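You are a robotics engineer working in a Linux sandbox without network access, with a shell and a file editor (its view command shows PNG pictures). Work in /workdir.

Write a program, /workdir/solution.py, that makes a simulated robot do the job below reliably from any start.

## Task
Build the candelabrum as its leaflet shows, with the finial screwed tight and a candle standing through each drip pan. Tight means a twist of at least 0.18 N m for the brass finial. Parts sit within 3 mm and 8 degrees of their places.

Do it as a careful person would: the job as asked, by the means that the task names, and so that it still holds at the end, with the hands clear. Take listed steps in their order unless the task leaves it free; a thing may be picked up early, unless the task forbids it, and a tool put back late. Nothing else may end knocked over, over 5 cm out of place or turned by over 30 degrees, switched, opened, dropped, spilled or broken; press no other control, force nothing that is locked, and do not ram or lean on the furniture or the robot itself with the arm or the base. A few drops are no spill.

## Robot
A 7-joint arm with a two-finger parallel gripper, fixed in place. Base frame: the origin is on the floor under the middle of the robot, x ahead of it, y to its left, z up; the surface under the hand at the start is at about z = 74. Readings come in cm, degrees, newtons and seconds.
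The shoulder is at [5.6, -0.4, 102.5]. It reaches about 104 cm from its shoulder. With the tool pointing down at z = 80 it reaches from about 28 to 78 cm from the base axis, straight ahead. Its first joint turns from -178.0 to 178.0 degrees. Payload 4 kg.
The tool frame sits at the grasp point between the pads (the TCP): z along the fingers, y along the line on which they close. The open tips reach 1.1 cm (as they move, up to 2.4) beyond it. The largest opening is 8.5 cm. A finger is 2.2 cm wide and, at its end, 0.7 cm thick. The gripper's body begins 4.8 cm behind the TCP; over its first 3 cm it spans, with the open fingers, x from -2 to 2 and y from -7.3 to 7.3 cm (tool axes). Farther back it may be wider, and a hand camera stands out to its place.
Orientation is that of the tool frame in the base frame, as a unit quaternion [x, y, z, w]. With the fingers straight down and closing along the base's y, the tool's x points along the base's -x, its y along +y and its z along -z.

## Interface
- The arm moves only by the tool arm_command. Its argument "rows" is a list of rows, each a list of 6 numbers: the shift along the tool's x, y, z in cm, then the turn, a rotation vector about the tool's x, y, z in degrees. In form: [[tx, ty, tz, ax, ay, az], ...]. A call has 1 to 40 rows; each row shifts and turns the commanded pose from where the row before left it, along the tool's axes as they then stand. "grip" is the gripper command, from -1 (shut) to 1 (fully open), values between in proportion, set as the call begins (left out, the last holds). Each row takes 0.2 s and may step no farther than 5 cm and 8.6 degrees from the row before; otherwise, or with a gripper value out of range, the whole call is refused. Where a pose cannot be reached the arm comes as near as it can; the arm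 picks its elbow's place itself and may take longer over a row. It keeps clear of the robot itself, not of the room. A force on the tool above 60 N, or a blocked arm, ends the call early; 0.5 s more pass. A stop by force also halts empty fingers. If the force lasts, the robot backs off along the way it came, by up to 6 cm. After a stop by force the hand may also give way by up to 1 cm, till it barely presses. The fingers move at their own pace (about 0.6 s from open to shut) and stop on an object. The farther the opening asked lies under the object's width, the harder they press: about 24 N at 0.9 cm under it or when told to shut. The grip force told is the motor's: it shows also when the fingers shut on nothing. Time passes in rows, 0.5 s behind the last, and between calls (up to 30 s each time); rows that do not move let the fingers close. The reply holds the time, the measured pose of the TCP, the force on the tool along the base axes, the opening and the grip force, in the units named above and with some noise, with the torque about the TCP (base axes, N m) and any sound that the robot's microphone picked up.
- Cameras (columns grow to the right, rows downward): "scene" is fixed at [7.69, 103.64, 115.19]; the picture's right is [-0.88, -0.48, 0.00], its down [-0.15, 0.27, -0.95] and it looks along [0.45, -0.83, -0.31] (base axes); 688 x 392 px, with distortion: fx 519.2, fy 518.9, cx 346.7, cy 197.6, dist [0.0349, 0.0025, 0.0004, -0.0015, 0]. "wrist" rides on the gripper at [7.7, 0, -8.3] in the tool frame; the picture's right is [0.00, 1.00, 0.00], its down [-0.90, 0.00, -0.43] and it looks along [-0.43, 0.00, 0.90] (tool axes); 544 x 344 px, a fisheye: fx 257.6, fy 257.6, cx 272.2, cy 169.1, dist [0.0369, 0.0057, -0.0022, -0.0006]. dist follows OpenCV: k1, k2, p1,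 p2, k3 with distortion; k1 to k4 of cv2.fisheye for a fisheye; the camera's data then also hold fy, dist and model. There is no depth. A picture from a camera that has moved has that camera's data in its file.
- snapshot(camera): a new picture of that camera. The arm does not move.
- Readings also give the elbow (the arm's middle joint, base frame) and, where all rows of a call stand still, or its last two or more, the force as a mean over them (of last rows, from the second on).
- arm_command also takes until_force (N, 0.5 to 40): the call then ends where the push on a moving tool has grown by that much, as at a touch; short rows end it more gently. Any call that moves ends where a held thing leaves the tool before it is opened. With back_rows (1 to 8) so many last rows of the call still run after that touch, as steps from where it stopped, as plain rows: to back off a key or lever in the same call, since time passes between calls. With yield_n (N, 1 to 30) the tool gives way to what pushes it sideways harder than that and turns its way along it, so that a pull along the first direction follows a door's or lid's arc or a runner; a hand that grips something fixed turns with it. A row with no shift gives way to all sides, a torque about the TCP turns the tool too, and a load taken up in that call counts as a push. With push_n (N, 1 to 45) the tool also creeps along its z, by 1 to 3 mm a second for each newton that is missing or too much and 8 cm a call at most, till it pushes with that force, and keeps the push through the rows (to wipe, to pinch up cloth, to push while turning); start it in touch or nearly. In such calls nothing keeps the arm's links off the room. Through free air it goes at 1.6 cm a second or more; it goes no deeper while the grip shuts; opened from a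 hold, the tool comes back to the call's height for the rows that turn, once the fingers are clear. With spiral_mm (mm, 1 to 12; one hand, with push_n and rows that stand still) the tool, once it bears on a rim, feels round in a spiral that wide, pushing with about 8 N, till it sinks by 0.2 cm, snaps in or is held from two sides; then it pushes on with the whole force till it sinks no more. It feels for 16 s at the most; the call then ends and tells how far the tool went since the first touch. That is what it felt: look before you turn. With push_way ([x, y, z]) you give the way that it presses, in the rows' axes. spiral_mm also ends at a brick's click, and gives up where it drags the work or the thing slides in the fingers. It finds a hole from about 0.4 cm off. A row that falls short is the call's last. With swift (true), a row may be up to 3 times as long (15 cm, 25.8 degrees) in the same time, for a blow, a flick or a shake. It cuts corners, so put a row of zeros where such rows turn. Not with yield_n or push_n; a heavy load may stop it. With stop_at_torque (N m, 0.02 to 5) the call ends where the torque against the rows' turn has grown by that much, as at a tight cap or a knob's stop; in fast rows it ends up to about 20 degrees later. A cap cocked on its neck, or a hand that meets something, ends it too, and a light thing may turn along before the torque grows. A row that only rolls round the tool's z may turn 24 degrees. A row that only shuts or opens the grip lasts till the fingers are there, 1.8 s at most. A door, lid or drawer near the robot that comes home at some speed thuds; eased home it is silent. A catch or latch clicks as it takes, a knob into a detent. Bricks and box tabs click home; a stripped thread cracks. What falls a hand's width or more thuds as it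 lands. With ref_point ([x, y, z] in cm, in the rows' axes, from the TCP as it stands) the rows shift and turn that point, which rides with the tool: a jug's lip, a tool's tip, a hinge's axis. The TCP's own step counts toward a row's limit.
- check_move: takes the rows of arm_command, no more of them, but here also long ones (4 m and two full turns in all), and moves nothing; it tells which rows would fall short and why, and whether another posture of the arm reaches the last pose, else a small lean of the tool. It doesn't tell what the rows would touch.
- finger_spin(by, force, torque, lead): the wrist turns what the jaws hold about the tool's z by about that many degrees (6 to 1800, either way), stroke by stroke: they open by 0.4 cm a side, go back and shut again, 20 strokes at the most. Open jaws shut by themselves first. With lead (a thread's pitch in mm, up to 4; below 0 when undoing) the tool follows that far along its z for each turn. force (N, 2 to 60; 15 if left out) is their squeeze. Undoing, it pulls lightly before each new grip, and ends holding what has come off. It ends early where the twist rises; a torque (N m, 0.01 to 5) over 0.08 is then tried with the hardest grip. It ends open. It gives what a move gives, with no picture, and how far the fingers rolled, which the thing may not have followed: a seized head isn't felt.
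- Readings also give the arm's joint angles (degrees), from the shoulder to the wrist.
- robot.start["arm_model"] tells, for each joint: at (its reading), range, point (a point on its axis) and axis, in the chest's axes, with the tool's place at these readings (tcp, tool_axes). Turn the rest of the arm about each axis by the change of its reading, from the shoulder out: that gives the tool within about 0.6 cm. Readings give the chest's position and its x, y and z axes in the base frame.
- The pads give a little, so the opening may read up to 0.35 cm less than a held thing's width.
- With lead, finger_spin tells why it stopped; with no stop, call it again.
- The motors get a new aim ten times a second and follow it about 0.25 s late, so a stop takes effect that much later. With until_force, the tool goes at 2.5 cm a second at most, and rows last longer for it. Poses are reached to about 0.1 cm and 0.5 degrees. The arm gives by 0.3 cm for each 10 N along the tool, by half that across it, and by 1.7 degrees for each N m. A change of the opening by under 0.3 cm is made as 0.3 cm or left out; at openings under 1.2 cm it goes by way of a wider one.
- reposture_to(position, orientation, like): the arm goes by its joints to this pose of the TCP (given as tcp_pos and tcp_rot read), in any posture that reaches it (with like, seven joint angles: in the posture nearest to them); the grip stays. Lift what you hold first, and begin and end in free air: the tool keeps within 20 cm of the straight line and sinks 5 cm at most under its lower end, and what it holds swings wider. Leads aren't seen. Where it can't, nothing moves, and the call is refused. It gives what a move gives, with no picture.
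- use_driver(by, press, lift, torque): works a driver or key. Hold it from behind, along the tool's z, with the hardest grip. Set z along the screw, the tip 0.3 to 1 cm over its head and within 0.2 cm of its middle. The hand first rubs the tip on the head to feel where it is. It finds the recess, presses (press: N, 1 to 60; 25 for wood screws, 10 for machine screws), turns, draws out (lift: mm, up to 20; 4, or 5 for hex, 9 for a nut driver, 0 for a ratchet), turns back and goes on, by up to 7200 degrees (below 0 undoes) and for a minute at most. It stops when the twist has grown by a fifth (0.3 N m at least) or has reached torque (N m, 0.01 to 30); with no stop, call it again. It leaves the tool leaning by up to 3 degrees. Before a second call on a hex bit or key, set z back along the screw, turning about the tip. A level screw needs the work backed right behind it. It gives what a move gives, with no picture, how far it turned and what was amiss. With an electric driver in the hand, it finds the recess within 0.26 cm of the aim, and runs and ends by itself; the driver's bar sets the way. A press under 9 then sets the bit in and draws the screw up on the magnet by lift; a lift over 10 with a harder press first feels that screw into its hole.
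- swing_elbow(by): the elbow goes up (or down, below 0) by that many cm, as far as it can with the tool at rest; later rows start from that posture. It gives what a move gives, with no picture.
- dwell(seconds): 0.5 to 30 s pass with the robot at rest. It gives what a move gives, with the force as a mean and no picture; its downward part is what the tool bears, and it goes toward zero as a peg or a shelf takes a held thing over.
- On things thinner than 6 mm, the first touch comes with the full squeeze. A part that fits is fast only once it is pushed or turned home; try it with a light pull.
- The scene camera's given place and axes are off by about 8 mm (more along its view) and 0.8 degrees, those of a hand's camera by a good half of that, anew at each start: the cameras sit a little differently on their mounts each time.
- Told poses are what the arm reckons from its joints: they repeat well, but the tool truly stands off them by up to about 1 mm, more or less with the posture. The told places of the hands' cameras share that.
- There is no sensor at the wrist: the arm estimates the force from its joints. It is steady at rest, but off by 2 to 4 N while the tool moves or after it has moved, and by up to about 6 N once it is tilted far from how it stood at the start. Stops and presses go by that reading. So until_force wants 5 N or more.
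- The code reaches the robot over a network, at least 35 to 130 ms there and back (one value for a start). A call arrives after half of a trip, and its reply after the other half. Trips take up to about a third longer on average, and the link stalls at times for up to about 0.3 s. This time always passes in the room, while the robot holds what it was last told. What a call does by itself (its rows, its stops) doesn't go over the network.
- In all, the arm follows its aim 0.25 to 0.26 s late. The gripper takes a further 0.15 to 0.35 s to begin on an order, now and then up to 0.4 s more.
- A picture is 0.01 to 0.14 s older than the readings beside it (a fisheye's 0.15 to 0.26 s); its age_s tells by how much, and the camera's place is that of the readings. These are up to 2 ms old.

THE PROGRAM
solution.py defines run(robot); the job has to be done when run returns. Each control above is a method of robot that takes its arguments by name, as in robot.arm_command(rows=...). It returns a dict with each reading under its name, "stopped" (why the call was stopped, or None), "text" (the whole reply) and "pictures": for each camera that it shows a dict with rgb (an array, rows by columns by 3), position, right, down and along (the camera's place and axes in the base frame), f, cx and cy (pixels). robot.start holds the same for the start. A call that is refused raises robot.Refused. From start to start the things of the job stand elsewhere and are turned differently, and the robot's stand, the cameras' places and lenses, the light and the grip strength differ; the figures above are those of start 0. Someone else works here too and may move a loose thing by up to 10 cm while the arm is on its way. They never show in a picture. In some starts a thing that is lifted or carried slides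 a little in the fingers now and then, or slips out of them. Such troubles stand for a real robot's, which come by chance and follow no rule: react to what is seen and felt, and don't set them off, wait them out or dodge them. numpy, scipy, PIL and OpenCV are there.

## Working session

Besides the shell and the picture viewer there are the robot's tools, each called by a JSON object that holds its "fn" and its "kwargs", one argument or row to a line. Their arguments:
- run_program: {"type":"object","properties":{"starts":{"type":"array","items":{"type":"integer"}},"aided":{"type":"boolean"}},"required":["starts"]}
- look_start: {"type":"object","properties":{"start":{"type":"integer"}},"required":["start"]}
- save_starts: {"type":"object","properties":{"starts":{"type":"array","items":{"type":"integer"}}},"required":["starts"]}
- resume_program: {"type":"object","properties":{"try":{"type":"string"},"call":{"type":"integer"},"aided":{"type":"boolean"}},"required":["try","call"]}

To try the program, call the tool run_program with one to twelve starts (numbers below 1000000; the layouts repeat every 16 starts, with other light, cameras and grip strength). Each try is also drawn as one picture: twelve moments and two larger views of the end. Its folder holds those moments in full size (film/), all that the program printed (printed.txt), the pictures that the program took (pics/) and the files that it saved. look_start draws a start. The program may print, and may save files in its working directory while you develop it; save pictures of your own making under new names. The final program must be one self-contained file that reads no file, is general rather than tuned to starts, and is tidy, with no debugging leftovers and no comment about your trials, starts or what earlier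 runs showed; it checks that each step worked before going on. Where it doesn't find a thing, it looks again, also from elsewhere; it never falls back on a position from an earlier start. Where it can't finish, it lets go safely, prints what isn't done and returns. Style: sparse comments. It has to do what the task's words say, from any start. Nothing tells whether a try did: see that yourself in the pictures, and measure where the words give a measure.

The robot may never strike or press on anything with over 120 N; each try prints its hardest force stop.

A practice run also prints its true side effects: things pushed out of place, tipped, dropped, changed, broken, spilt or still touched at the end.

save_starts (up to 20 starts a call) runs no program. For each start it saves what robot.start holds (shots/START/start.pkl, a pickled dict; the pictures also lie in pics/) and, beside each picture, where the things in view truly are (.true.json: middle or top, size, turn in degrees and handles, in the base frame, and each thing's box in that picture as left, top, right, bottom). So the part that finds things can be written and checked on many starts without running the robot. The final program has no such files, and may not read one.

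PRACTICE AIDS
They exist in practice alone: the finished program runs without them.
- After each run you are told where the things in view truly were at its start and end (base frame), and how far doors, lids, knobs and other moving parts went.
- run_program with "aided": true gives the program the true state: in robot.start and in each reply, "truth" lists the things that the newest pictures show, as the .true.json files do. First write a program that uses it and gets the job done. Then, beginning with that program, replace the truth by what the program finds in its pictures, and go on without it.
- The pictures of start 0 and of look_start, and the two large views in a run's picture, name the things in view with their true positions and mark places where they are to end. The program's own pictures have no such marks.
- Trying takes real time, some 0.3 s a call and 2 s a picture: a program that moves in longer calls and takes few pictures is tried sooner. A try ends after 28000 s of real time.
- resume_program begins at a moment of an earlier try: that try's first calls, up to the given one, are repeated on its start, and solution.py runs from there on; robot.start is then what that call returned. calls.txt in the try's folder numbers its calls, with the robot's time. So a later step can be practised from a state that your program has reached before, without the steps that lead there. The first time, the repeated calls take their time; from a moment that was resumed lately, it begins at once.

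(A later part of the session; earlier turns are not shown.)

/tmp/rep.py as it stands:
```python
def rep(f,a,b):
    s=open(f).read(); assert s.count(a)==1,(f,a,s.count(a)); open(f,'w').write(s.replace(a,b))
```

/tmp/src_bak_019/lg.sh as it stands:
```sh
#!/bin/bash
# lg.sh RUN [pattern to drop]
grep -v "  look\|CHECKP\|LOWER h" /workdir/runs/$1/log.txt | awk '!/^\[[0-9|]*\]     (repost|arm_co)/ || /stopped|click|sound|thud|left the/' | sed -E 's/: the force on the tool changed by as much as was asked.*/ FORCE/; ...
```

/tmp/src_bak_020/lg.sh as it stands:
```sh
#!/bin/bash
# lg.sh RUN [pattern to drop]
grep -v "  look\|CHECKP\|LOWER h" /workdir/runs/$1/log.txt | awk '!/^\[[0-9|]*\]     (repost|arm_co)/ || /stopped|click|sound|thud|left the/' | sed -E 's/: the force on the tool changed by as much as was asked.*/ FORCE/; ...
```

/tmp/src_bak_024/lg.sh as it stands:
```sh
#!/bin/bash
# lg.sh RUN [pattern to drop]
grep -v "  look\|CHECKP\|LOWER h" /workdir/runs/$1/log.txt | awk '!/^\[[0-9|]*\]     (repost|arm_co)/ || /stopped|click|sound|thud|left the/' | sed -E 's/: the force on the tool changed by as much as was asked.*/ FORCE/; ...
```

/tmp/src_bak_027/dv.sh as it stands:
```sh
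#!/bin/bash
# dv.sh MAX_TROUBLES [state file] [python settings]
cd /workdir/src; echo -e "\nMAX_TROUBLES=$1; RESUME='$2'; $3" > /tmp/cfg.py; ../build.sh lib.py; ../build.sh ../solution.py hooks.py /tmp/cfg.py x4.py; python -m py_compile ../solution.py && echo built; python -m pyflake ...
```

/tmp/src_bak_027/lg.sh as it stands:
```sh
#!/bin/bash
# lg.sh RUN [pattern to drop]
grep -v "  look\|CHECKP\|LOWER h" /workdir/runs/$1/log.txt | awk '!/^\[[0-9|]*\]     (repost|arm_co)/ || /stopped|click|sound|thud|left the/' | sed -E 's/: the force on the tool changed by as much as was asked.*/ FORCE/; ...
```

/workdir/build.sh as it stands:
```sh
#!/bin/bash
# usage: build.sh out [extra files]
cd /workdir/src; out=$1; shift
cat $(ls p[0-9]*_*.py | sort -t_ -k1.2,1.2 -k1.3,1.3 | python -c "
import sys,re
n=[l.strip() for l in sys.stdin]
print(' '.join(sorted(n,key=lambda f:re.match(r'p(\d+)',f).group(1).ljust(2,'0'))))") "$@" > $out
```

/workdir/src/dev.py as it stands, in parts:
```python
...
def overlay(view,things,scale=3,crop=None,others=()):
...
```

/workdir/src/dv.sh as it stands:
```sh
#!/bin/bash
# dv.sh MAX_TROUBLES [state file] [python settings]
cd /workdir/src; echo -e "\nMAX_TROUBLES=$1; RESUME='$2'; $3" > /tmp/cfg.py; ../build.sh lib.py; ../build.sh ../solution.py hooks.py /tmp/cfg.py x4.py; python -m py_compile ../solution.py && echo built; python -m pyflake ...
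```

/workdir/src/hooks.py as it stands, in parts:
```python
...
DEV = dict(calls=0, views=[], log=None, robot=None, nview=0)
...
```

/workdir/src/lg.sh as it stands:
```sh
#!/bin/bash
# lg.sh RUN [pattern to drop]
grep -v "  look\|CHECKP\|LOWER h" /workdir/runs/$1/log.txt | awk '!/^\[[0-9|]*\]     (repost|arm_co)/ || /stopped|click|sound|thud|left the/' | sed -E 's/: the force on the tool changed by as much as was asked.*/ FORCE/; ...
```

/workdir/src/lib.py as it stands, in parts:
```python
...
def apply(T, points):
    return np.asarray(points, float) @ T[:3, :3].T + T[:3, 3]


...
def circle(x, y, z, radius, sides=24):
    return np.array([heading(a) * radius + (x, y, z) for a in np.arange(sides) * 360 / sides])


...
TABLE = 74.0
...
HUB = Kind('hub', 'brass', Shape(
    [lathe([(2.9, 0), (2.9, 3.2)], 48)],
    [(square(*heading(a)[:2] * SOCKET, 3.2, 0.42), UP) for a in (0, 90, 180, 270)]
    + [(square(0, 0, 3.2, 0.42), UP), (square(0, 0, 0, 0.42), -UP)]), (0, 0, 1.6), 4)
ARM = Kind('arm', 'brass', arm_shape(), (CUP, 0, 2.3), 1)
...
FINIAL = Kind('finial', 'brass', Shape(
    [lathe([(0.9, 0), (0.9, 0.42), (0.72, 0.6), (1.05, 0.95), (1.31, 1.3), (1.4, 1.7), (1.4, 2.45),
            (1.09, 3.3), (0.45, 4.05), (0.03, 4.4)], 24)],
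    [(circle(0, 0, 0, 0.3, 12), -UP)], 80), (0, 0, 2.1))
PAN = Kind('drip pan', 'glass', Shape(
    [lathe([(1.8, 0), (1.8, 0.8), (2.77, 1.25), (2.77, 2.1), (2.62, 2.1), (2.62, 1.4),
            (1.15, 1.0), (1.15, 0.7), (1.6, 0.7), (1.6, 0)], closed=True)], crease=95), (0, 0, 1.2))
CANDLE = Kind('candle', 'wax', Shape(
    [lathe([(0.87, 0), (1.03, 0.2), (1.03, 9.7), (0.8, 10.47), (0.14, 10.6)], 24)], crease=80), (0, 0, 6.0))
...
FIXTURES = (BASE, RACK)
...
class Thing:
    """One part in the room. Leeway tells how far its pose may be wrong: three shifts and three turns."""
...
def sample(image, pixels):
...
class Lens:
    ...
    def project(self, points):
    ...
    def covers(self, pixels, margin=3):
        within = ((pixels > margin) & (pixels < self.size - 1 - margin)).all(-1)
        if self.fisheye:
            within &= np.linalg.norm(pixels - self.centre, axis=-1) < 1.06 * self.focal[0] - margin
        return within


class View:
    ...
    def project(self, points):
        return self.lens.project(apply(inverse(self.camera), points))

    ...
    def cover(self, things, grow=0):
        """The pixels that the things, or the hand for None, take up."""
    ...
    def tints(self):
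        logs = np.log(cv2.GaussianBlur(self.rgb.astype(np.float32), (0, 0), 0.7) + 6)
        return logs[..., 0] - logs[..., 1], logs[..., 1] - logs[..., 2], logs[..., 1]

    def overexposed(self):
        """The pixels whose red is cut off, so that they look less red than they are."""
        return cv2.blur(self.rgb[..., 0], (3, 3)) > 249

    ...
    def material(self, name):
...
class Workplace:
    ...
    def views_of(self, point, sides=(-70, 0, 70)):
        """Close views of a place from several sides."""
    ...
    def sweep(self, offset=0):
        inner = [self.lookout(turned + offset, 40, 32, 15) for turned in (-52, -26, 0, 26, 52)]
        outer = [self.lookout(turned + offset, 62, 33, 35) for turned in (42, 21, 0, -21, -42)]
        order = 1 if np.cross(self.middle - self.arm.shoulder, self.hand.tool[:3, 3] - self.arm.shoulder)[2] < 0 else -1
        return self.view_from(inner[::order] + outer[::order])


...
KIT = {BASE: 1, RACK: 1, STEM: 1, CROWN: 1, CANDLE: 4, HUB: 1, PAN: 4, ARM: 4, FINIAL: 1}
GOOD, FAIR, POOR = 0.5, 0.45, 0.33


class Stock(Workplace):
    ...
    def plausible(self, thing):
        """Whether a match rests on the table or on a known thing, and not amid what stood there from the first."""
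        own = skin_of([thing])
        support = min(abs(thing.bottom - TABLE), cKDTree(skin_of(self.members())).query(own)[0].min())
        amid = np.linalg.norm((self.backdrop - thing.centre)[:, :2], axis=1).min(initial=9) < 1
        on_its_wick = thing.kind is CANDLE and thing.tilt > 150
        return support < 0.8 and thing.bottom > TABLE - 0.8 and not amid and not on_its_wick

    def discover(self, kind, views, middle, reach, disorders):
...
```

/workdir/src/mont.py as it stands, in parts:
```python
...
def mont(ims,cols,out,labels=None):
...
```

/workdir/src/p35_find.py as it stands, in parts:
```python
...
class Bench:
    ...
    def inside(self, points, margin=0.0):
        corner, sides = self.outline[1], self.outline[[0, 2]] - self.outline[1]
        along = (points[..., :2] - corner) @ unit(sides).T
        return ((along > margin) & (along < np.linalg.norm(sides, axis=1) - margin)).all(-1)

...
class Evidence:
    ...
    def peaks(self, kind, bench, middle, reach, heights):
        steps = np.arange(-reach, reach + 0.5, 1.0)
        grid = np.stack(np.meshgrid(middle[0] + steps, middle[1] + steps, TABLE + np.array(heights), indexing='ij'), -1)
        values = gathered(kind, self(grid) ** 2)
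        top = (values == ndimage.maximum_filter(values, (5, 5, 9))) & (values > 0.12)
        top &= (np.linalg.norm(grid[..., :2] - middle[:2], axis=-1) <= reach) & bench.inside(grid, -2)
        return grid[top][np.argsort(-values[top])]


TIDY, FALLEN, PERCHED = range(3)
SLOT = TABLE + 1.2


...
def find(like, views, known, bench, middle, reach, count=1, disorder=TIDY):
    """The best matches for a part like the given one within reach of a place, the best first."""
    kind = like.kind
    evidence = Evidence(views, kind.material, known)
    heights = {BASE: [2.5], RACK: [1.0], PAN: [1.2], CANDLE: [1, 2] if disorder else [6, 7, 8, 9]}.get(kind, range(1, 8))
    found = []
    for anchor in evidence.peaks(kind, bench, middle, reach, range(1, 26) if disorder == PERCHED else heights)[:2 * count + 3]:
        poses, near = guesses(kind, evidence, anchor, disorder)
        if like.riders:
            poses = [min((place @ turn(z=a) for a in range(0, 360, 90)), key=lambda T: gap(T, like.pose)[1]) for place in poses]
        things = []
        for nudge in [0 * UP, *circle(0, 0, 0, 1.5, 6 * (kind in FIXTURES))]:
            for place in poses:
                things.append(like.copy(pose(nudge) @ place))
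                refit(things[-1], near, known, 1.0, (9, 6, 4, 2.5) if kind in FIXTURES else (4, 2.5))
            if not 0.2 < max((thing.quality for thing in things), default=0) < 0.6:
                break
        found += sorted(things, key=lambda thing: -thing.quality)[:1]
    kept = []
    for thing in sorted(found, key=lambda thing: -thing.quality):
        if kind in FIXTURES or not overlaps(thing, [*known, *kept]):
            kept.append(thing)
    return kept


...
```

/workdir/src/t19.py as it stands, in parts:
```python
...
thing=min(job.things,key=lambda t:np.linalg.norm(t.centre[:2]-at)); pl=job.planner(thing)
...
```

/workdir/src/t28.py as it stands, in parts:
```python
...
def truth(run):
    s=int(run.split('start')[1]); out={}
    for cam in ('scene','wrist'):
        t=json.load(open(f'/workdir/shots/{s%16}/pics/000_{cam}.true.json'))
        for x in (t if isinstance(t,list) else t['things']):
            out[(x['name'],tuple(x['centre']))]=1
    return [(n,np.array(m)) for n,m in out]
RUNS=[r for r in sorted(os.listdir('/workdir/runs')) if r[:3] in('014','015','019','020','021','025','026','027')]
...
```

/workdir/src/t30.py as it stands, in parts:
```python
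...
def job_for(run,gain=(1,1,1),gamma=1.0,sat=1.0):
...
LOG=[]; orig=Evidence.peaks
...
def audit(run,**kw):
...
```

```bash
cd /workdir/src; cat > t31.py <<'EOF'
from t30 import *
for run,kind in (('020_start18',HUB),('020_start20',FINIAL),('021_start47',FINIAL),('020_start21',PAN),('019_start26',FINIAL)):
    job=audit(run); d='/workdir/runs/'+run
    print([ (n,m) for n,m in truth(run) if kind.name.split()[-1] in n])
    k=[p for kk,p in LOG if kk is kind]; print('peaks',len(k[0]),np.round(k[0][:12]).tolist())
    print('heights',[job.bench.heights[tuple(np.int32(np.round((p-job.bench.cells[0,0])[:2])))] for p in k[0][:12]])
    print('known',[np.round(t.centre,1).tolist() for t in job.things if t.kind is kind])
EOF
python t31.py 2>&1 | cut -c1-420; for r in 020_start18 020_start20 021_start47 020_start17 025_start53; do echo == $r; W=150 ./lg.sh $r | grep -v "^\[[0-9|]*\] repost" | head -14; done
```

```text
start18 marb 0.78 r0 rack 0.79 r0 stem 0.84 r0 crow 0.72 r0 cand 0.78 r8 hub ---- r-1!1 drip 0.62 r6 arm 0.70 r8 fini 0.79 r3 
[('brass arm hub', array([ 38.3, -13.9,  75.6]))]
peaks 12 [[18.0, -41.0, 80.0], [76.0, 40.0, 78.0], [45.0, 32.0, 79.0], [54.0, -11.0, 75.0], [53.0, 48.0, 78.0], [24.0, 38.0, 75.0], [39.0, -13.0, 77.0], [31.0, 35.0, 75.0], [38.0, 31.0, 77.0], [73.0, 34.0, 76.0], [46.0, 48.0, 77.0], [19.0, 27.0, 78.0]]
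heights [np.float64(0.0), np.float64(0.0), np.float64(0.0), np.float64(0.0), np.float64(0.0), np.float64(0.0), np.float64(9.0), np.float64(0.0), np.float64(0.0), np.float64(0.0), np.float64(0.0), np.float64(0.0)]
known []
start20 marb 0.90 r0 rack 0.77 r0 stem 0.85 r1 crow 0.72 r0 cand 0.79 r8 hub 0.88 r0 drip 0.60 r3 arm 0.69 r10 fini ---- r-1!1 
[]
peaks 10 [[19.0, -50.0, 75.0], [20.0, -47.0, 81.0], [19.0, -16.0, 75.0], [20.0, -38.0, 81.0], [22.0, -34.0, 81.0], [54.0, 11.0, 75.0], [50.0, -39.0, 75.0], [61.0, -39.0, 75.0], [66.0, -39.0, 75.0], [19.0, 57.0, 81.0]]
heights [np.float64(0.0), np.float64(0.0), np.float64(0.0), np.float64(0.0), np.float64(0.0), np.float64(5.0), np.float64(21.0), np.float64(21.0), np.float64(21.0), np.float64(0.0)]
known []
start47 marb 0.79 r0 rack 0.77 r0 stem 0.78 r1 crow 0.60 r0 cand 0.69 r5 hub 0.81 r2 drip 0.62 r3 arm 0.63 r8 fini ---- r-1!1 
[]
peaks 14 [[18.0, -50.0, 81.0], [18.0, -44.0, 75.0], [18.0, -38.0, 75.0], [18.0, -28.0, 75.0], [18.0, -26.0, 81.0], [79.0, -30.0, 75.0], [19.0, -14.0, 75.0], [62.0, 16.0, 77.0], [19.0, 24.0, 75.0], [18.0, 42.0, 75.0], [60.0, -49.0, 75.0], [20.0, 19.0, 81.0]]
heights [np.float64(0.0), np.float64(0.0), np.float64(0.0), np.float64(0.0), np.float64(0.0), np.float64(4.0), np.float64(0.0), np.float64(0.0), np.float64(0.0), np.float64(0.0), np.float64(20.0), np.float64(0.0)]
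known []
start21 marb 0.76 r0 rack 0.79 r0 stem 0.79 r0 crow 0.72 r0 cand 0.79 r4 hub 0.88 r0 drip 0.62 r10!1 arm 0.72 r4!1 fini 0.70 r0 
[('glass drip pan', array([ 69.9, -61.4,  75. ])), ('glass drip pan', array([ 53.7, -60.7,  75. ])), ('glass drip pan', array([ 57.8, -38.8,  75. ])), ('glass drip pan', array([ 68.3, -37.3,  75. ]))]
peaks 21 [[73.0, -104.0, 75.0], [65.0, -101.0, 75.0], [45.0, -110.0, 75.0], [59.0, -103.0, 75.0], [52.0, -110.0, 75.0], [53.0, -104.0, 75.0], [59.0, -110.0, 75.0], [48.0, -99.0, 75.0], [57.0, -39.0, 75.0], [68.0, -38.0, 75.0], [53.0, -62.0, 75.0], [70.0, -62.0, 75.0]]
heights [np.float64(29.0), np.float64(29.0), np.float64(29.0), np.float64(29.0), np.float64(29.0), np.float64(29.0), np.float64(29.0), np.float64(29.0), np.float64(0.0), np.float64(0.0), np.float64(0.0), np.float64(0.0)]
known [[53.7, -60.8, 75.2], [68.3, -37.4, 75.2], [57.8, -38.9, 75.2]]
start26 marb 0.76 r0 rack 0.79 r1 stem 0.81 r1 crow 0.68 r0 cand 0.72 r7 hub 0.85 r1 drip 0.62 r5 arm 0.70 r6 fini 0.76 r4 
[]
peaks 10 [[19.0, -60.0, 81.0], [17.0, -37.0, 77.0], [17.0, -43.0, 78.0], [18.0, 29.0, 81.0], [71.0, -16.0, 75.0], [18.0, 33.0, 76.0], [21.0, -17.0, 81.0], [70.0, 24.0, 75.0], [86.0, 57.0, 75.0], [82.0, -13.0, 81.0]]
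heights [np.float64(0.0), np.float64(0.0), np.float64(0.0), np.float64(0.0), np.float64(0.0), np.float64(0.0), np.float64(0.0), np.float64(0.0), np.float64(0.0), np.float64(11.801515475423553)]
known [[71.2, -15.8, 75.4]]
== 020_start18
[0|1] TROUBLE nothing has been seen yet []
[0|1] SURVEY 0
[77|23] STOCK lacking []
[77|24] PLAN stem at [50.98 5.49 77.9 ] tilt 0 cost 1.6 (pick lean 30 roll 0, o1.6, b5) -> GOAL
[90|25] PICKED moved [0.07 0.07 0.02] open 4.99
[90|25] PUT stem [64.45 1.76 78.4 ] lean 30
[94|26] held q 0.75 d [-0.03 0.1 -0.03] [ 0.09 0.18 -0.01] tilt 0.3 true 0 [0.11 0.02 0.07]
[94|26] sight base [64.42 1.73 74. ] yaw 4.6 q 0.85 goal [64.41 1.73 78.4 ]
[101|26] arm_co {'rows': 24, 'until_force': 7} t209 [64.42 2.21 83.47] F [2.6 2.3 1.3] M [0.41 0.18 0.22] o 4.99 g 28.3 stopped in row 13 FORCE
[101|26] LOWERED h 0.21
[103|27] held q 0.69 d [-0.03 0.09 -0.02] [0.06 0.11 0.08] tilt 0.3 true 0 [0.15 0.06 0.07]
[107|27] seen stem -0.02 (q 0.84 off [-0. -0. -0.02] tilt 0.3) (q 0.41 off [-0.05 -0.02 0.59] tilt 0.5)
[107|27] SEATED stem
[107|30] PLAN hub at [ 38.21 -13.99 75.6 ] tilt 0 cost 1.9 (pick lean 30 roll 0, o1.6, b5) -> GOAL
== 020_start20
[0|1] TROUBLE nothing has been seen yet []
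[0|1] SURVEY 0
[59|24] SURVEY 13
[89|28] STOCK lacking []
[89|30] PLAN stem at [ 64.73 -12.79 77.91] tilt 0 cost 1.5 (pick lean 30 roll 0, o1.6, b5) -> GOAL
[103|30] PICKED moved [ 0. -0. -0.01] open 4.96
[103|30] PUT stem [41.71 16.84 78.39] lean 30
[107|31] held q 0.75 d [-0.03 0.04 -0.04] [ 0.11 0.07 -0.03] tilt 0.1 true 0 [-0.16 -0.02 0.07]
[107|32] sight base [41.69 16.9 74. ] yaw 17.1 q 0.85 goal [41.69 16.9 78.4 ]
[114|32] arm_co {'rows': 23, 'until_force': 7} t210 [41.99 16.72 84.02] F [2.7 0.4 0.2] M [-0.19 -0.38 0.18] o 4.96 g 29.6 stopped in row 5 FORCE
[114|32] LOWERED h 0.79
[116|33] held q 0.67 d [-0.03 0.05 -0.03] [ 0.05 0.24 -0.01] tilt 0.2 true 0 [-0.14 -0.04 0.07]
[120|33] seen stem 0.01 (q 0.84 off [0.02 0.01 0.01] tilt 0.1) (q 0.48 off [-0.01 -0. 0.57] tilt 0.0)
[120|33] SEATED stem
== 021_start47
[0|1] TROUBLE nothing has been seen yet []
[0|1] SURVEY 0
[43|32] STOCK lacking []
[43|34] PLAN stem at [ 50.41 -39.49 77.89] tilt 0 cost 1.7 (pick lean 30 roll -0, o1.6, b5) -> GOAL
[58|35] PICKED moved [-0.01 -0.03 0.06] open 4.88
[58|36] PUT stem [ 55.21 -14.53 78.4 ] lean 30
[62|37] held q 0.69 d [-0.01 0.12 -0.02] [0.13 0.03 0.02] tilt 0.1 
[62|37] sight base [ 55.19 -14.58 74. ] yaw -27.7 q 0.86 goal [ 55.19 -14.58 78.4 ]
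[68|37] arm_co {'rows': 28, 'until_force': 9} t154 [ 55.41 -14.27 85.59] F [1.4 2.1 0. ] M [0.08 0.31 0.03] o 4.88 g 30.0 stopped in row 27 FORCE
[70|37] arm_co {'rows': 23, 'until_force': 7} t160 [ 55.44 -14.26 83.26] F [-0.1 4. -0.6] M [-0.21 0.14 0.13] o 4.88 g 29.6 stopped in row 13 FORCE
[70|37] LOWERED h -0.04
[72|38] held q 0.65 d [-0.01 0.12 -0.01] [0.07 0.11 0.09] tilt 0.3 
[76|39] seen stem 0.00 (q 0.79 off [ 0.03 -0.01 0. ] tilt 0.1) (q 0.42 off [-0.02 0. 0.64] tilt 0.1)
[76|39] SEATED stem
== 020_start17
[0|1] TROUBLE nothing has been seen yet []
[0|1] SURVEY 0
[54|4] TROUBLE the marble base was not found []
[54|4] SURVEY 0
[97|19] STOCK lacking []
[97|21] PLAN stem at [69.42 -8.5 77.89] tilt 0 cost 1.7 (pick lean 30 roll -0, o1.6, b5) -> GOAL
[110|21] PICKED moved [-0.05 -0.01 -0.05] open 4.96
[110|21] PUT stem [68.94 6.08 78.39] lean 30
[114|22] held q 0.75 d [-0.02 0.05 -0.02] [-0.02 -0.03 0.11] tilt 0.2 true 0 [-0.05 0.06 0.12]
[114|22] sight base [68.94 6.08 74. ] yaw -5.7 q 0.86 goal [68.94 6.08 78.4 ]
[117|23] held q 0.75 d [-0.02 0.05 -0.02] [-0.04 -0.02 0.13] tilt 0.0 true 0 [-0.05 0.09 0.12]
[117|24] sight base [68.95 6.08 74. ] yaw -5.5 q 0.87 goal [68.95 6.08 78.4 ]
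[124|24] arm_co {'rows': 21, 'until_force': 7} t213 [68.66 5.85 83.22] F [ 0.1 -1.8 1.8] M [0.33 0.2 0.03] o 4.96 g 37.5 stopped in row 16 FORCE
[124|24] LOWERED h 0.03
== 025_start53
[0|1] TROUBLE nothing has been seen yet []
[0|1] SURVEY 0
[61|7] TROUBLE the marble base was not found []
[61|7] SURVEY 0
[104|30] STOCK lacking []
[104|31] PLAN stem at [ 34.66 -35.77 77.89] tilt 0 cost 1.6 (pick lean 30 roll -0, o1.6, b5) -> GOAL
[120|32] PICKED moved [ 0.01 0. -0.01] open 4.91
[120|33] PUT stem [ 62.12 -20.8 78.39] lean 30
[124|34] held q 0.69 d [-0.05 0.07 -0.04] [-0.04 0.22 0.17] tilt 0.5 
[124|35] sight base [ 62.16 -20.79 74. ] yaw -15.1 q 0.84 goal [ 62.16 -20.79 78.4 ]
[131|35] arm_co {'rows': 23, 'until_force': 7} t256 [ 62.21 -20.45 83.24] F [1.5 1.3 1.3] M [-0.14 0.01 -0.27] o 4.91 g 32.7 stopped in row 17 FORCE
[131|35] LOWERED h 0.00
[133|36] held q 0.68 d [-0.04 0.08 -0.02] [-0.01 0.42 0.08] tilt 0.3 
[137|36] seen stem -0.05 (q 0.78 off [-0.01 -0.02 -0.05] tilt 0.3) (q 0.43 off [-0.06 -0.03 0.6 ] tilt 0.7)
```

```bash
cd /workdir/src; grep -n "GOOD, FAIR" *.py | head -3; python - <<'EOF'
import sys; sys.path.insert(0,'/tmp')
from rep import rep
f='/workdir/src/p35_find.py'
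rep(f,'''        return grid[top][np.argsort(-values[top])]
''','''        likely = bench.inside(grid, 3.5) & (np.linalg.norm(grid[..., :2], axis=-1) < 105)
        return grid[top][np.argsort(-(values * np.where(likely, 1, 0.4))[top])]
''')
rep(f,'''SLOT = TABLE + 1.2
''','''GOOD, FAIR, POOR = 0.5, 0.45, 0.33
SLOT = TABLE + 1.2
''')
rep('/workdir/src/p7_stock.py','''GOOD, FAIR, POOR = 0.5, 0.45, 0.33
''','')
rep(f,'''    found = []
    for anchor in evidence.peaks(kind, bench, middle, reach, range(1, 26) if disorder == PERCHED else heights)[:2 * count + 3]:
''','''    anchors, found = evidence.peaks(kind, bench, middle, reach, range(1, 26) if disorder == PERCHED else heights), []
    for rank, anchor in enumerate(anchors[:2 * count + (3 if disorder == PERCHED else 10)]):
        if rank >= 2 * count + 3 and sum(thing.quality >= GOOD for thing in found) >= count:
            break
''')
EOF
../build.sh lib.py; cat > t32.py <<'EOF'
from t30 import *
# false matches when one more of each kind is asked for
for run in args[1:][int(args[0])::2]:
    job=audit(run); views=job.sweep(0)+job.views_of(0); out=[]; t0=time.process_time()
    job.backdrop=job.bench.cells[ndimage.binary_erosion(job.bench.heights>0,iterations=3)]
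    for kind in KIT:
        if kind in FIXTURES: continue
        for dis in (TIDY,FALLEN):
            f=[t for t in find(Thing(kind),views,job.things,job.bench,job.middle,75,1,dis) if job.plausible(t)]
            if f and f[0].quality>0.4: out.append('%s d%d %.2f %s'%(kind.name,dis,f[0].quality,np.round(f[0].centre)))
    print('   FALSE',out,'%.0fs'%(time.process_time()-t0),flush=True)
EOF
R="020_start18 020_start20 021_start47 020_start21 019_start26 027_start64 027_start65 027_start66 027_start67 027_start69 027_start70 027_start71 026_start56 026_start57 026_start59 026_start60 026_start61 026_start62"
(python t32.py 0 $R > /tmp/a0.txt 2>&1 &) ; timeout 560 python t32.py 1 $R > /tmp/a1.txt 2>&1; sleep 10; cat /tmp/a0.txt /tmp/a1.txt | sed 's/start//; s/marb/B/; s/cand /ca /; s/drip /pan /; s/crow /cr /; s/stem /st /; s/fini /fi /; s/ r0//g'
```

```text
lib.py:1631:GOOD, FAIR, POOR = 0.5, 0.45, 0.33
p7_stock.py:6:GOOD, FAIR, POOR = 0.5, 0.45, 0.33
18 B 0.78 rack 0.79 st 0.84 cr 0.72 ca 0.78 r4 hub 0.90 r5 pan 0.62 r6 arm 0.70 r12 fi 0.79 
   FALSE ['candle d1 0.45 [15. 36. 75.]'] 34s
47 B 0.79 rack 0.77 st 0.78 r1 cr 0.60 ca 0.69 r3 hub 0.81 r1 pan 0.62 r3 arm 0.63 r3 fi 0.78 
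   FALSE ['candle d1 0.40 [ 19. -31.  75.]'] 36s
26 B 0.76 rack 0.79 r1 st 0.81 r1 cr 0.68 ca 0.72 r3 hub 0.85 pan 0.62 r5 arm 0.70 r3 fi 0.76 
   FALSE ['candle d1 0.41 [85. 57. 75.]'] 31s
65 B 0.82 rack 0.82 r1 st 0.86 cr 0.73 ca 0.81 r4 hub 0.93 pan 0.63 r7 arm 0.73 r3 fi 0.80 
   FALSE ['candle d1 0.41 [86. 67. 75.]'] 32s
67 B 0.78 rack 0.73 st 0.80 r1 cr 0.73 ca 0.77 r4 hub 0.88 pan 0.61 r3 arm 0.67 r4 fi 0.76 
   FALSE ['finial d0 0.41 [ 65. -27.  75.]', 'finial d1 0.41 [ 65. -27.  75.]'] 33s
70 B 0.82 rack 0.70 r1 st 0.80 r1 cr 0.71 ca 0.78 r4 hub 0.89 pan 0.58 r7 arm 0.63 r4 fi 0.77 
   FALSE [] 30s
56 B 0.81 rack 0.79 r1 st 0.81 r1 cr 0.75 ca 0.82 r4 hub 0.91 pan 0.65 r3 arm 0.67 r4 fi 0.81 
   FALSE ['candle d1 0.50 [ 29. -39.  75.]', 'finial d1 0.40 [52. 30. 75.]'] 38s
59 B 0.81 rack 0.82 st 0.84 r1 cr 0.71 ca 0.76 r3 hub 0.91 pan 0.64 r4 arm 0.68 r4 fi 0.79 
   FALSE ['arm d0 0.51 [23. 22. 77.]', 'arm d1 0.51 [23. 22. 77.]'] 34s
20 B 0.90 rack 0.77 st 0.85 r1 cr 0.72 ca 0.79 r3 hub 0.88 pan 0.60 r3 arm 0.69 r5 fi 0.76 
   FALSE ['candle d1 0.56 [ 19. -50.  75.]'] 34s
21 B 0.76 rack 0.79 st 0.79 cr 0.72 ca 0.79 r4 hub 0.88 pan 0.62 r3 arm 0.72 r4!1 fi 0.70 
   FALSE ['candle d1 0.40 [79. 27. 75.]', 'finial d0 0.49 [ 54. -11.  75.]', 'finial d1 0.53 [ 54. -11.  75.]'] 41s
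64 B 0.84 rack 0.75 st 0.83 cr 0.72 ca 0.77 r3 hub 0.91 pan 0.61 r4 arm 0.74 r4 fi 0.75 
   FALSE [] 37s
66 B 0.83 rack 0.79 st 0.85 cr 0.74 ca 0.75 r5 hub 0.91 pan 0.57 r7 arm 0.69 r4 fi 0.78 
   FALSE ['candle d1 0.47 [ 19. -39.  75.]'] 35s
69 B 0.77 rack 0.83 st 0.82 r1 cr 0.71 ca 0.74 r4 hub 0.85 pan 0.64 r3 arm 0.77 r4 fi 0.70 
   FALSE ['candle d1 0.45 [ 62. -79.  75.]', 'finial d1 0.42 [50. -5. 76.]'] 36s
71 B 0.83 rack 0.76 st 0.81 cr 0.71 ca 0.69 r4 hub 0.92 pan 0.63 r5 arm 0.56 r4 fi 0.77 
   FALSE ['candle d1 0.52 [ 28. 109.  75.]', 'hub d1 0.43 [ 25. 109.  76.]'] 40s
57 B 0.78 rack 0.75 st 0.80 cr 0.65 ca 0.79 r3 hub 0.89 pan 0.61 r3 arm 0.65 r3 fi 0.77 
   FALSE [] 26s
60 B 0.77 rack 0.76 st 0.83 cr 0.74 ca 0.78 r3 hub 0.91 r1 pan 0.66 r3 arm 0.68 r6 fi 0.74 
```

```bash
cd /workdir/src; sleep 45; tail -4 /tmp/a0.txt /tmp/a1.txt | cut -c1-200; cat > t33.py <<'EOF'
from t30 import *
ims=[]
for run,kind,dis in (('026_start56',CANDLE,FALLEN),('026_start59',ARM,TIDY),('020_start20',CANDLE,FALLEN),('020_start21',FINIAL,FALLEN)):
    job=audit(run); views=job.sweep(0)+job.views_of(0)
    t=[t for t in find(Thing(kind),views,job.things,job.bench,job.middle,75,1,dis) if job.plausible(t)][0]
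    print(t.centre,t.quality,[m for m in range(0,12) if job.bench.inside(t.centre,m)][-1:],[(len(e.local),e.whole) for e in t.matches],[np.round(u.centre) for u in job.things if u.kind is kind])
    for e in (t.matches+t.matches*5)[:5]: ims.append(overlay(e.view,[t],3,260))
mont(ims,5,'/workdir/v/a.png')
EOF
python t33.py | cut -c1-400
```

```text
start56 marb 0.81 r0 rack 0.79 r1 stem 0.81 r1 crow 0.75 r0 cand 0.82 r4 hub 0.91 r0 drip 0.65 r3 arm 0.67 r4 fini 0.81 r0 
[ 29.04 -39.06  75.02] 0.4968420790633381 [] [(45, np.int64(45)), (32, np.int64(32))] [array([65., 31., 81.]), array([71., 31., 81.]), array([59., 30., 81.]), array([53., 30., 81.])]
start59 marb 0.81 r0 rack 0.82 r0 stem 0.84 r1 crow 0.71 r0 cand 0.76 r3 hub 0.91 r0 drip 0.64 r4 arm 0.68 r4 fini 0.79 r0 
[23.39 22.38 76.85] 0.5081002873130188 [] [(52, np.int64(52))] [array([44., 10., 75.]), array([81., 21., 78.]), array([60., -2., 78.]), array([66., 11., 79.])]
start20 marb 0.90 r0 rack 0.77 r0 stem 0.85 r1 crow 0.72 r0 cand 0.79 r3 hub 0.88 r0 drip 0.60 r3 arm 0.69 r5 fini 0.76 r0 
[ 19.21 -50.02  75.03] 0.5591780588291988 [] [(34, np.int64(34)), (20, np.int64(24))] [array([39., 30., 81.]), array([45., 31., 81.]), array([57., 34., 81.]), array([51., 33., 81.])]
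start21 marb 0.76 r0 rack 0.79 r0 stem 0.79 r0 crow 0.72 r0 cand 0.79 r4 hub 0.88 r0 drip 0.62 r3 arm 0.72 r4!1 fini 0.70 r0 
[ 54.08 -11.26  75.39] 0.5312837825306562 [11] [(25, np.int64(33)), (28, np.int64(28)), (20, np.int64(25)), (37, np.int64(37)), (31, np.int64(31))] [array([ 64., -72.,  75.])]tail: option used in invalid context -- 4
```

View /workdir/v/a.png

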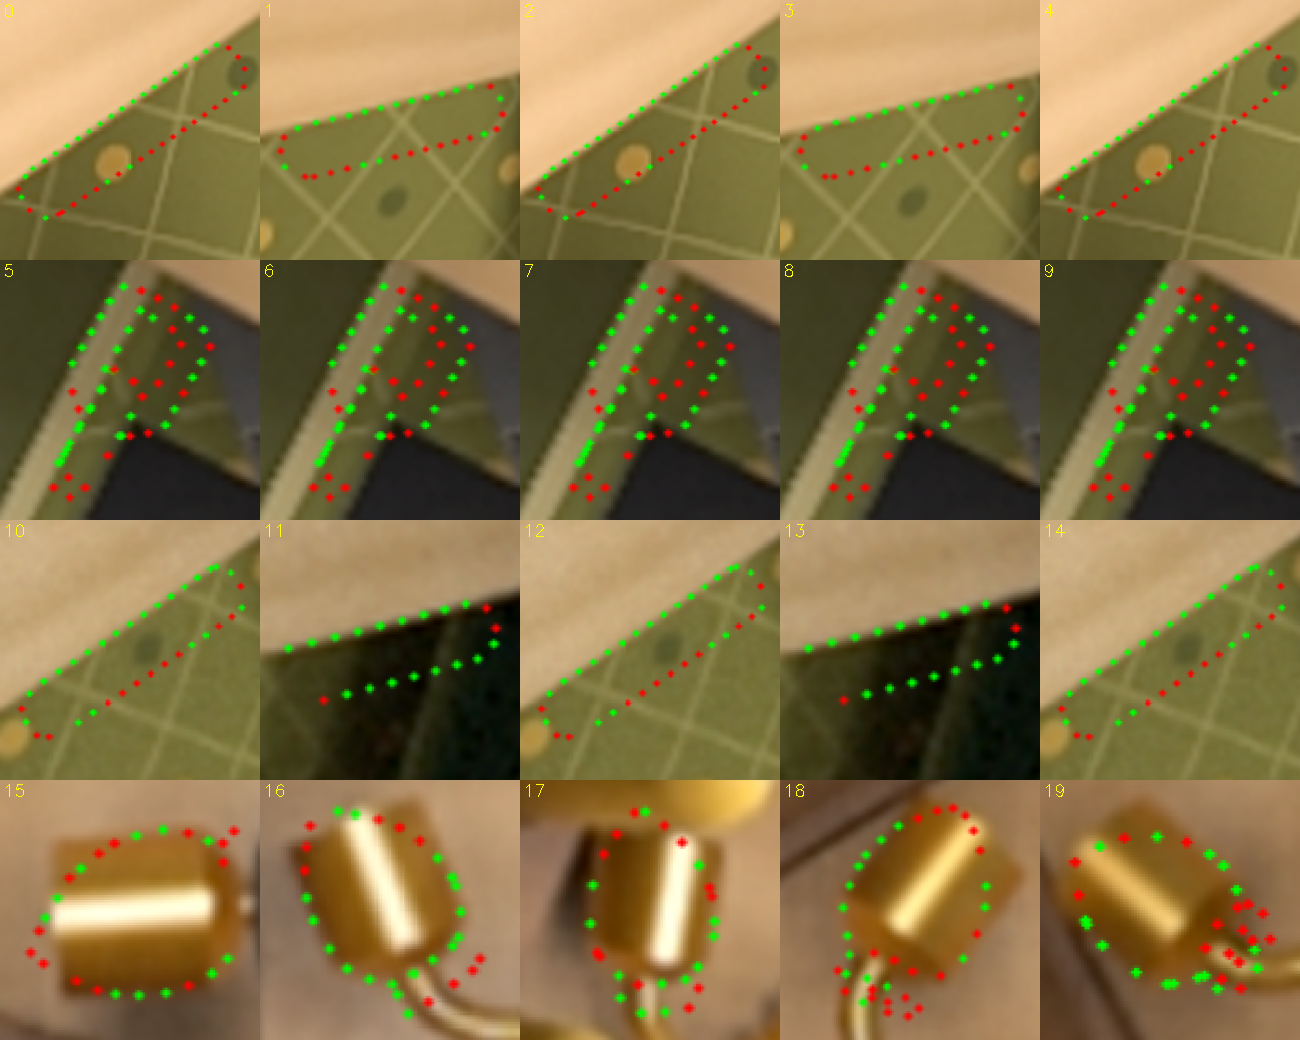

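```bash
cd /workdir/src; python - <<'EOF'
import sys; sys.path.insert(0,'/tmp')
from rep import rep
f='/workdir/src/p7_stock.py'
rep(f,'''        return support < 0.8 and thing.bottom > TABLE - 0.8 and not amid and not on_its_wick
''','''        on_the_bench = thing.bottom > TABLE - 0.8 and self.bench.inside(apply(thing.pose, thing.kind.balance))
        return support < 0.8 and on_the_bench and not amid and not on_its_wick
''')
EOF
../build.sh lib.py; cat > t34.py <<'EOF'
from t28 import *
for run in RUNS[16:]:
    views,mid,bench=sweep(run); T=truth(run)
    print(run[9:],min(max([m for m in range(-5,30) if bench.inside(c,m)],default=-9) for n,c in T),end=' | ',flush=True)
EOF
python t34.py; echo
R="020_start18 020_start20 021_start47 020_start21 019_start26 027_start64 027_start65 027_start66 027_start67 027_start69 027_start70 027_start71 026_start56 026_start57 026_start59 026_start60 026_start61 026_start62 026_start63 025_start52"
(python t30.py "gain=(1.1,1.0,0.85),gamma=0.85,sat=0.85" 0 $R > /tmp/a0.txt 2>&1 &) ; timeout 480 python t30.py "gain=(1.1,1.0,0.85),gamma=0.85,sat=0.85" 1 $R > /tmp/a1.txt 2>&1; sleep 10; cat /tmp/a0.txt /tmp/a1.txt | sed 's/start//; s/marb /B /; s/cand /ca /; s/drip /pan /; s/crow /cr /; s/stem /st /; s/fini /fi /; s/ r0//g'
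```

```text
16 17 | 22 18 | 25 9 | 26 20 | 27 13 | 28 14 | 29 18 | 31 7 | 17 6 | 18 7 | 19 16 | 20 8 | 21 9 | 24 11 | 41 9 | 44 14 | 23 15 | 30 16 | 32 17 | 38 18 | 42 20 | 43 14 | 45 18 | 47 8 | 48 17 | 49 6 | 50 7 | 51 16 | 52 7 | 53 8 | 54 17 | 55 15 | 56 12 | 57 8 | 58 19 | 59 14 | 60 14 | 61 18 | 62 17 | 63 8 | 64 16 | 65 4 | 66 8 | 67 16 | 68 7 | 69 8 | 70 18 | 71 15 | 
18 B 0.73 rack 0.80 st 0.83 cr 0.71 ca 0.77 r4 hub 0.89 r4 pan 0.66 r1!2 arm 0.66 r4 fi 0.79 
47 B 0.73 rack 0.76 st 0.79 r1 cr 0.59 ca 0.66 r3 hub 0.79 r1 pan 0.58 r3 arm 0.65 r3 fi 0.76 
26 B 0.72 rack 0.78 st 0.80 cr 0.67 ca 0.70 r4 hub 0.84 pan 0.61 r7 arm 0.67 r3 fi 0.72 
65 B 0.75 rack 0.82 st 0.83 cr 0.72 ca 0.79 r4 hub 0.93 pan 0.58 r7 arm 0.71 r3 fi 0.79 
67 B 0.73 rack 0.74 st 0.78 r1 cr 0.70 ca 0.76 r4 hub 0.87 pan 0.58 r3 arm 0.51 r4 fi 0.77 
70 B 0.78 rack 0.70 st 0.80 r1 cr 0.72 ca 0.79 r3 hub 0.87 pan 0.58 r7 arm 0.60 r4 fi 0.76 
56 B 0.77 rack 0.81 r1 st 0.82 r1 cr 0.74 ca 0.74 r4 hub 0.91 r3 pan 0.62 r6!1 arm 0.66 r4 fi 0.82 
59 B 0.75 rack 0.82 st 0.83 r1 cr 0.73 ca 0.75 r3 hub 0.90 pan 0.59 r7 arm 0.70 r4 fi 0.79 
61 B 0.89 rack 0.76 st 0.78 cr 0.70 ca 0.75 r3 hub 0.84 pan 0.58 r6!1 arm 0.65 r4 fi 0.74 
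63 B 0.75 rack 0.74 st 0.84 r1 cr 0.66 ca 0.70 r3 hub 0.85 pan 0.56 r2!1 arm 0.65 r3 fi 0.80 
20 B 0.89 rack 0.77 st 0.85 r1 cr 0.71 ca 0.78 r3 hub 0.87 pan 0.59 r2!1 arm 0.67 r4 fi 0.75 
21 B 0.72 rack 0.78 st 0.78 cr 0.69 ca 0.78 r4 hub 0.87 pan ---- r-1!4 arm 0.69 r4!1 fi 0.63 
64 B 0.78 rack 0.78 st 0.84 cr 0.72 ca 0.76 r3 hub 0.90 pan 0.59 r6 arm 0.72 r4 fi 0.73 
66 B 0.76 rack 0.78 st 0.85 cr 0.74 ca 0.75 r3 hub 0.90 pan 0.56 r7 arm 0.69 r4 fi 0.78 
69 B 0.71 rack 0.83 st 0.82 r1 cr 0.68 ca 0.73 r4 hub 0.85 pan 0.62 r3 arm 0.52 r4 fi 0.67 
71 B 0.77 rack 0.77 st 0.82 cr 0.71 ca 0.70 r3 hub 0.91 r1 pan 0.59 r7 arm 0.54 r4 fi 0.75 
57 B 0.73 rack 0.74 st 0.78 cr 0.65 ca 0.76 r3 hub 0.87 pan 0.61 r2!1 arm 0.60 r3!1 fi 0.75 r1 
60 B 0.72 rack 0.76 st 0.83 cr 0.71 ca 0.78 r3 hub 0.90 r1 pan 0.63 r3 arm 0.67 r5 fi 0.77 
62 B 0.76 rack 0.76 st 0.76 cr 0.71 ca 0.74 r3 hub 0.86 pan 0.56 r4 arm 0.64 r3 fi 0.79 
52 B 0.86 rack 0.79 st 0.85 r1 cr 0.72 ca 0.77 r3 hub 0.89 pan 0.60 r3 arm 0.72 r5 fi 0.75 
```

```bash
cd /workdir/src; cat > t35.py <<'EOF'
from t30 import *
def stats(run,**kw):
    job=job_for(run,**kw); views=job.sweep(0); wood=np.median([v.wood for v in views],axis=0)
    pans=[m for n,m in truth(run) if 'pan' in n]; R=[];Lg=[];S=[]
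    for v in views:
        v.wood=wood; red,yel,light=v.tints(); m=~v.cover([None],5); S.append(v.overexposed()[m].mean())
        for p in pans:
            px=v.project(circle(p[0],p[1],75.4,2.0,12)); ok=v.lens.covers(px)&(sample(np.float32(m),px)>.9)
            R+=list(sample(np.float32(red-wood[0]),px)[ok]); Lg+=list(sample(np.float32(light),px)[ok])
    return '%s w %.2f %.2f pan %.2f L %.2f sat %.2f'%(run[9:],*wood,np.percentile(R,35),np.median(Lg),np.mean(S))
out=[stats(r) for r in RUNS[16:]]
out.sort(key=lambda s:float(s.split()[5]))
for i in range(0,len(out),3): print(' | '.join(out[i:i+3]))
for r in ('020_start21','020_start18','026_start57','027_start66'): print(stats(r,gain=(1.1,1.0,0.85),gamma=0.85,sat=0.85))
job=job_for('020_start21',gain=(1.1,1.0,0.85),gamma=0.85,sat=0.85); vs=job.sweep(0); wood=np.median([v.wood for v in vs],axis=0)
for v in vs: v.wood=wood
v0=job_for('020_start21').sweep(0)
mont([v0[k].rgb[:,:,::-1] for k in (7,8)]+[vs[k].rgb[:,:,::-1] for k in (7,8)]+[np.uint8(255*vs[k].material('glass')) for k in (7,8)],2,'/workdir/v/a.png')
EOF
python t35.py
```

```text
19 w 0.27 0.39 pan -0.29 L 5.29 sat 0.02 | 50 w 0.27 0.41 pan -0.29 L 5.00 sat 0.00 | 16 w 0.29 0.40 pan -0.28 L 4.82 sat 0.00
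32 w 0.26 0.40 pan -0.28 L 5.04 sat 0.00 | 43 w 0.26 0.40 pan -0.28 L 5.07 sat 0.00 | 48 w 0.23 0.38 pan -0.28 L 5.02 sat 0.00
52 w 0.12 0.33 pan -0.28 L 5.00 sat 0.00 | 59 w 0.26 0.41 pan -0.28 L 5.13 sat 0.00 | 67 w 0.24 0.39 pan -0.28 L 5.07 sat 0.00
26 w 0.29 0.42 pan -0.27 L 5.12 sat 0.00 | 27 w 0.27 0.42 pan -0.27 L 5.03 sat 0.00 | 64 w 0.25 0.44 pan -0.27 L 4.62 sat 0.00
66 w 0.26 0.39 pan -0.27 L 5.04 sat 0.00 | 31 w 0.27 0.40 pan -0.26 L 5.03 sat 0.01 | 18 w 0.28 0.41 pan -0.26 L 4.94 sat 0.00
41 w 0.25 0.38 pan -0.26 L 5.14 sat 0.01 | 23 w 0.30 0.43 pan -0.26 L 5.08 sat 0.02 | 42 w 0.25 0.39 pan -0.26 L 4.95 sat 0.00
49 w 0.26 0.37 pan -0.26 L 5.10 sat 0.01 | 51 w 0.26 0.38 pan -0.26 L 4.99 sat 0.00 | 55 w 0.26 0.38 pan -0.26 L 5.08 sat 0.01
58 w 0.28 0.41 pan -0.26 L 5.08 sat 0.00 | 69 w 0.24 0.36 pan -0.26 L 5.02 sat 0.00 | 25 w 0.27 0.39 pan -0.25 L 4.98 sat 0.00
29 w 0.24 0.36 pan -0.25 L 5.12 sat 0.01 | 20 w 0.21 0.36 pan -0.25 L 4.92 sat 0.00 | 24 w 0.27 0.41 pan -0.25 L 4.94 sat 0.00
44 w 0.26 0.39 pan -0.25 L 5.14 sat 0.01 | 30 w 0.32 0.43 pan -0.25 L 5.05 sat 0.02 | 47 w 0.28 0.41 pan -0.25 L 4.88 sat 0.00
57 w 0.27 0.38 pan -0.25 L 5.07 sat 0.01 | 60 w 0.30 0.40 pan -0.25 L 5.06 sat 0.01 | 61 w 0.26 0.40 pan -0.25 L 4.92 sat 0.00
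63 w 0.29 0.39 pan -0.25 L 5.00 sat 0.02 | 70 w 0.29 0.41 pan -0.25 L 4.76 sat 0.00 | 22 w 0.25 0.37 pan -0.24 L 5.03 sat 0.00
54 w 0.27 0.39 pan -0.24 L 5.14 sat 0.03 | 56 w 0.25 0.39 pan -0.24 L 5.07 sat 0.03 | 68 w 0.27 0.42 pan -0.24 L 4.98 sat 0.00
28 w 0.24 0.40 pan -0.23 L 4.93 sat 0.00 | 17 w 0.27 0.40 pan -0.23 L 4.88 sat 0.00 | 45 w 0.30 0.42 pan -0.23 L 4.88 sat 0.00
53 w 0.23 0.36 pan -0.23 L 5.12 sat 0.01 | 62 w 0.29 0.42 pan -0.23 L 5.03 sat 0.02 | 65 w 0.28 0.40 pan -0.23 L 4.97 sat 0.01
21 w 0.26 0.39 pan -0.22 L 4.92 sat 0.00 | 38 w 0.26 0.40 pan -0.22 L 4.87 sat 0.00 | 71 w 0.28 0.42 pan -0.18 L 4.80 sat 0.00
21 w 0.28 0.43 pan -0.17 L 5.01 sat 0.01
18 w 0.30 0.44 pan -0.19 L 5.03 sat 0.01
57 w 0.30 0.43 pan -0.19 L 5.14 sat 0.05
66 w 0.28 0.43 pan -0.20 L 5.11 sat 0.02
```

View /workdir/v/a.png

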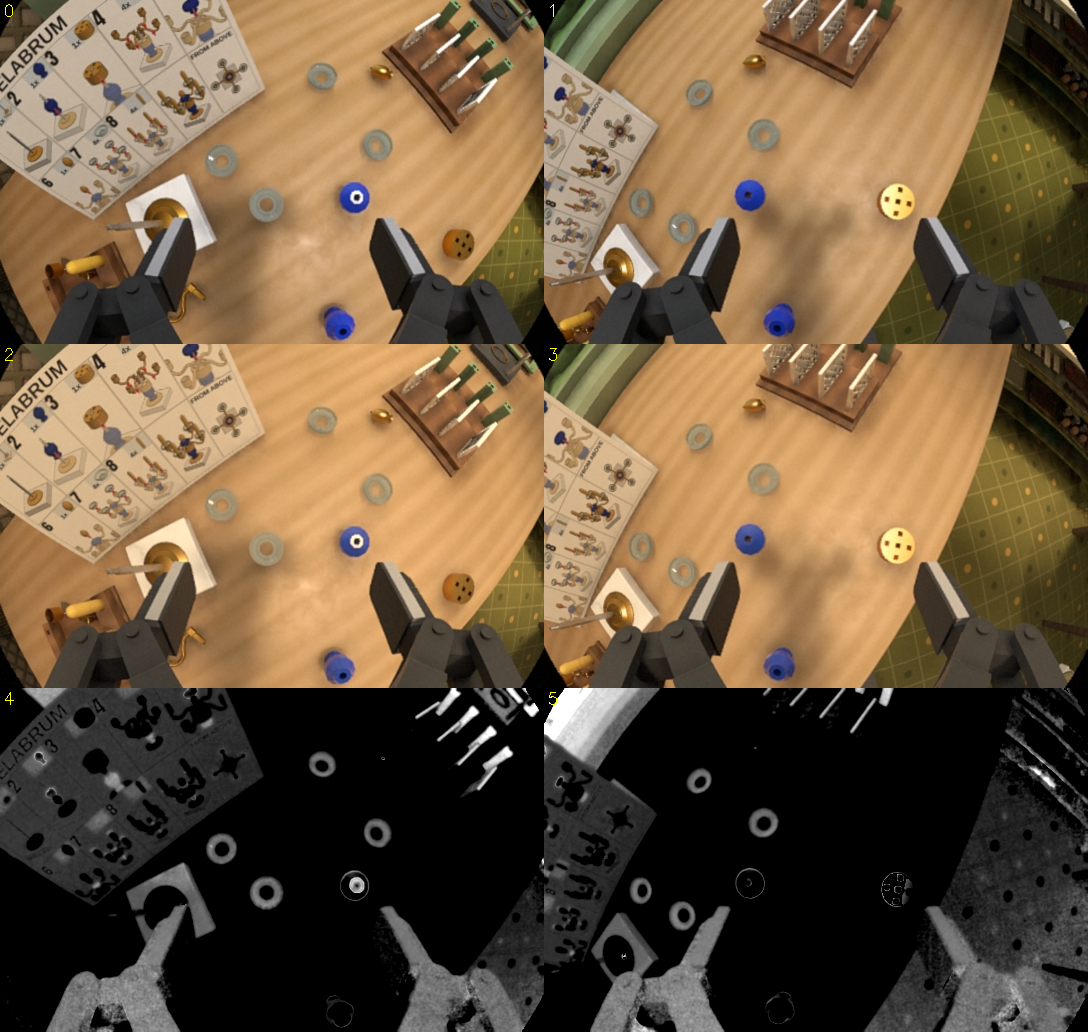

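```bash
cd /workdir/src; ./dv.sh 14 "" ""; timeout 500 python smoke.py 2>&1 | tail -25 | cut -c1-170; ../build.sh ../solution.py; cd ..; python -m py_compile solution.py && echo ok; awk 'length>130' solution.py | wc -l; grep -c "DEV\|pickle" solution.py; diff /tmp/final_candidate_027.py solution.py; cp solution.py /tmp/final_candidate_028.py
```

```text
built
advance Trouble the finial does not go home
False 7
advance2 None
unscrew Trouble the finial does not screw down
retire None
inspect Trouble the finished piece does not look right
recover None
coax None
candle Trouble the candle does not go home
drag Trouble the arm lay too tight to be grasped
rec None
['marble base', 'rack', 'crown', 'candle', 'candle', 'candle', 'candle', 'drip pan', 'drip pan', 'drip pan', 'drip pan', 'finial', 'arm', 'arm']
ok
0
0
750a751,765
> def band(inner, outer):
>     radius = np.hypot(*np.mgrid[-11:12, -11:12])[..., None]
>     within = (radius >= inner) & (radius < outer)
>     return within / within.sum()
> 
> 
> def gathered(kind, likeness):
>     """Sums up a material's likeness over a part's extent."""
>     if kind is BASE:
>         # The marble shows as a ring round the flange, which tells it from the pale leaflet.
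>         return ndimage.convolve(likeness, band(4.4, 6.4) - (band(0, 3.5) + band(9, 11)) / 2, mode='nearest')
>     blur = {RACK: 6.0, PAN: 1.6, HUB: 1.5}.get(kind, 0.8)
>     return ndimage.gaussian_filter(likeness, (blur, blur, min(blur, 0.7)), mode='nearest')
> 
> 
783c798
<     def peaks(self, bench, middle, reach, heights, blur):
---
>     def peaks(self, kind, bench, middle, reach, heights):
786c801
<         values = ndimage.gaussian_filter(self(grid) ** 2, (blur, blur, min(blur, 0.7)), mode='nearest')
---
>         values = gathered(kind, self(grid) ** 2)
789c804,805
<         return grid[top][np.argsort(-values[top])]
---
>         likely = bench.inside(grid, 3.5) & (np.linalg.norm(grid[..., :2], axis=-1) < 105)
>         return grid[top][np.argsort(-(values * np.where(likely, 1, 0.4))[top])]
792a809
> GOOD, FAIR, POOR = 0.5, 0.45, 0.33
918,920c935,938
<     blur = {BASE: 4.0, RACK: 6.0, PAN: 1.6, HUB: 1.5}.get(kind, 0.8)
<     found = []
<     for anchor in evidence.peaks(bench, middle, reach, range(1, 26) if disorder == PERCHED else heights, blur)[:2 * count + 3]:
---
>     anchors, found = evidence.peaks(kind, bench, middle, reach, range(1, 26) if disorder == PERCHED else heights), []
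>     for rank, anchor in enumerate(anchors[:2 * count + (3 if disorder == PERCHED else 10)]):
>         if rank >= 2 * count + 3 and sum(thing.quality >= GOOD for thing in found) >= count:
>             break
1617d1634
< GOOD, FAIR, POOR = 0.5, 0.45, 0.33
1674c1691,1692
<         return support < 0.8 and thing.bottom > TABLE - 0.8 and not amid and not on_its_wick
---
>         on_the_bench = thing.bottom > TABLE - 0.8 and self.bench.inside(apply(thing.pose, thing.kind.balance))
>         return support < 0.8 and on_the_bench and not amid and not on_its_wick
```

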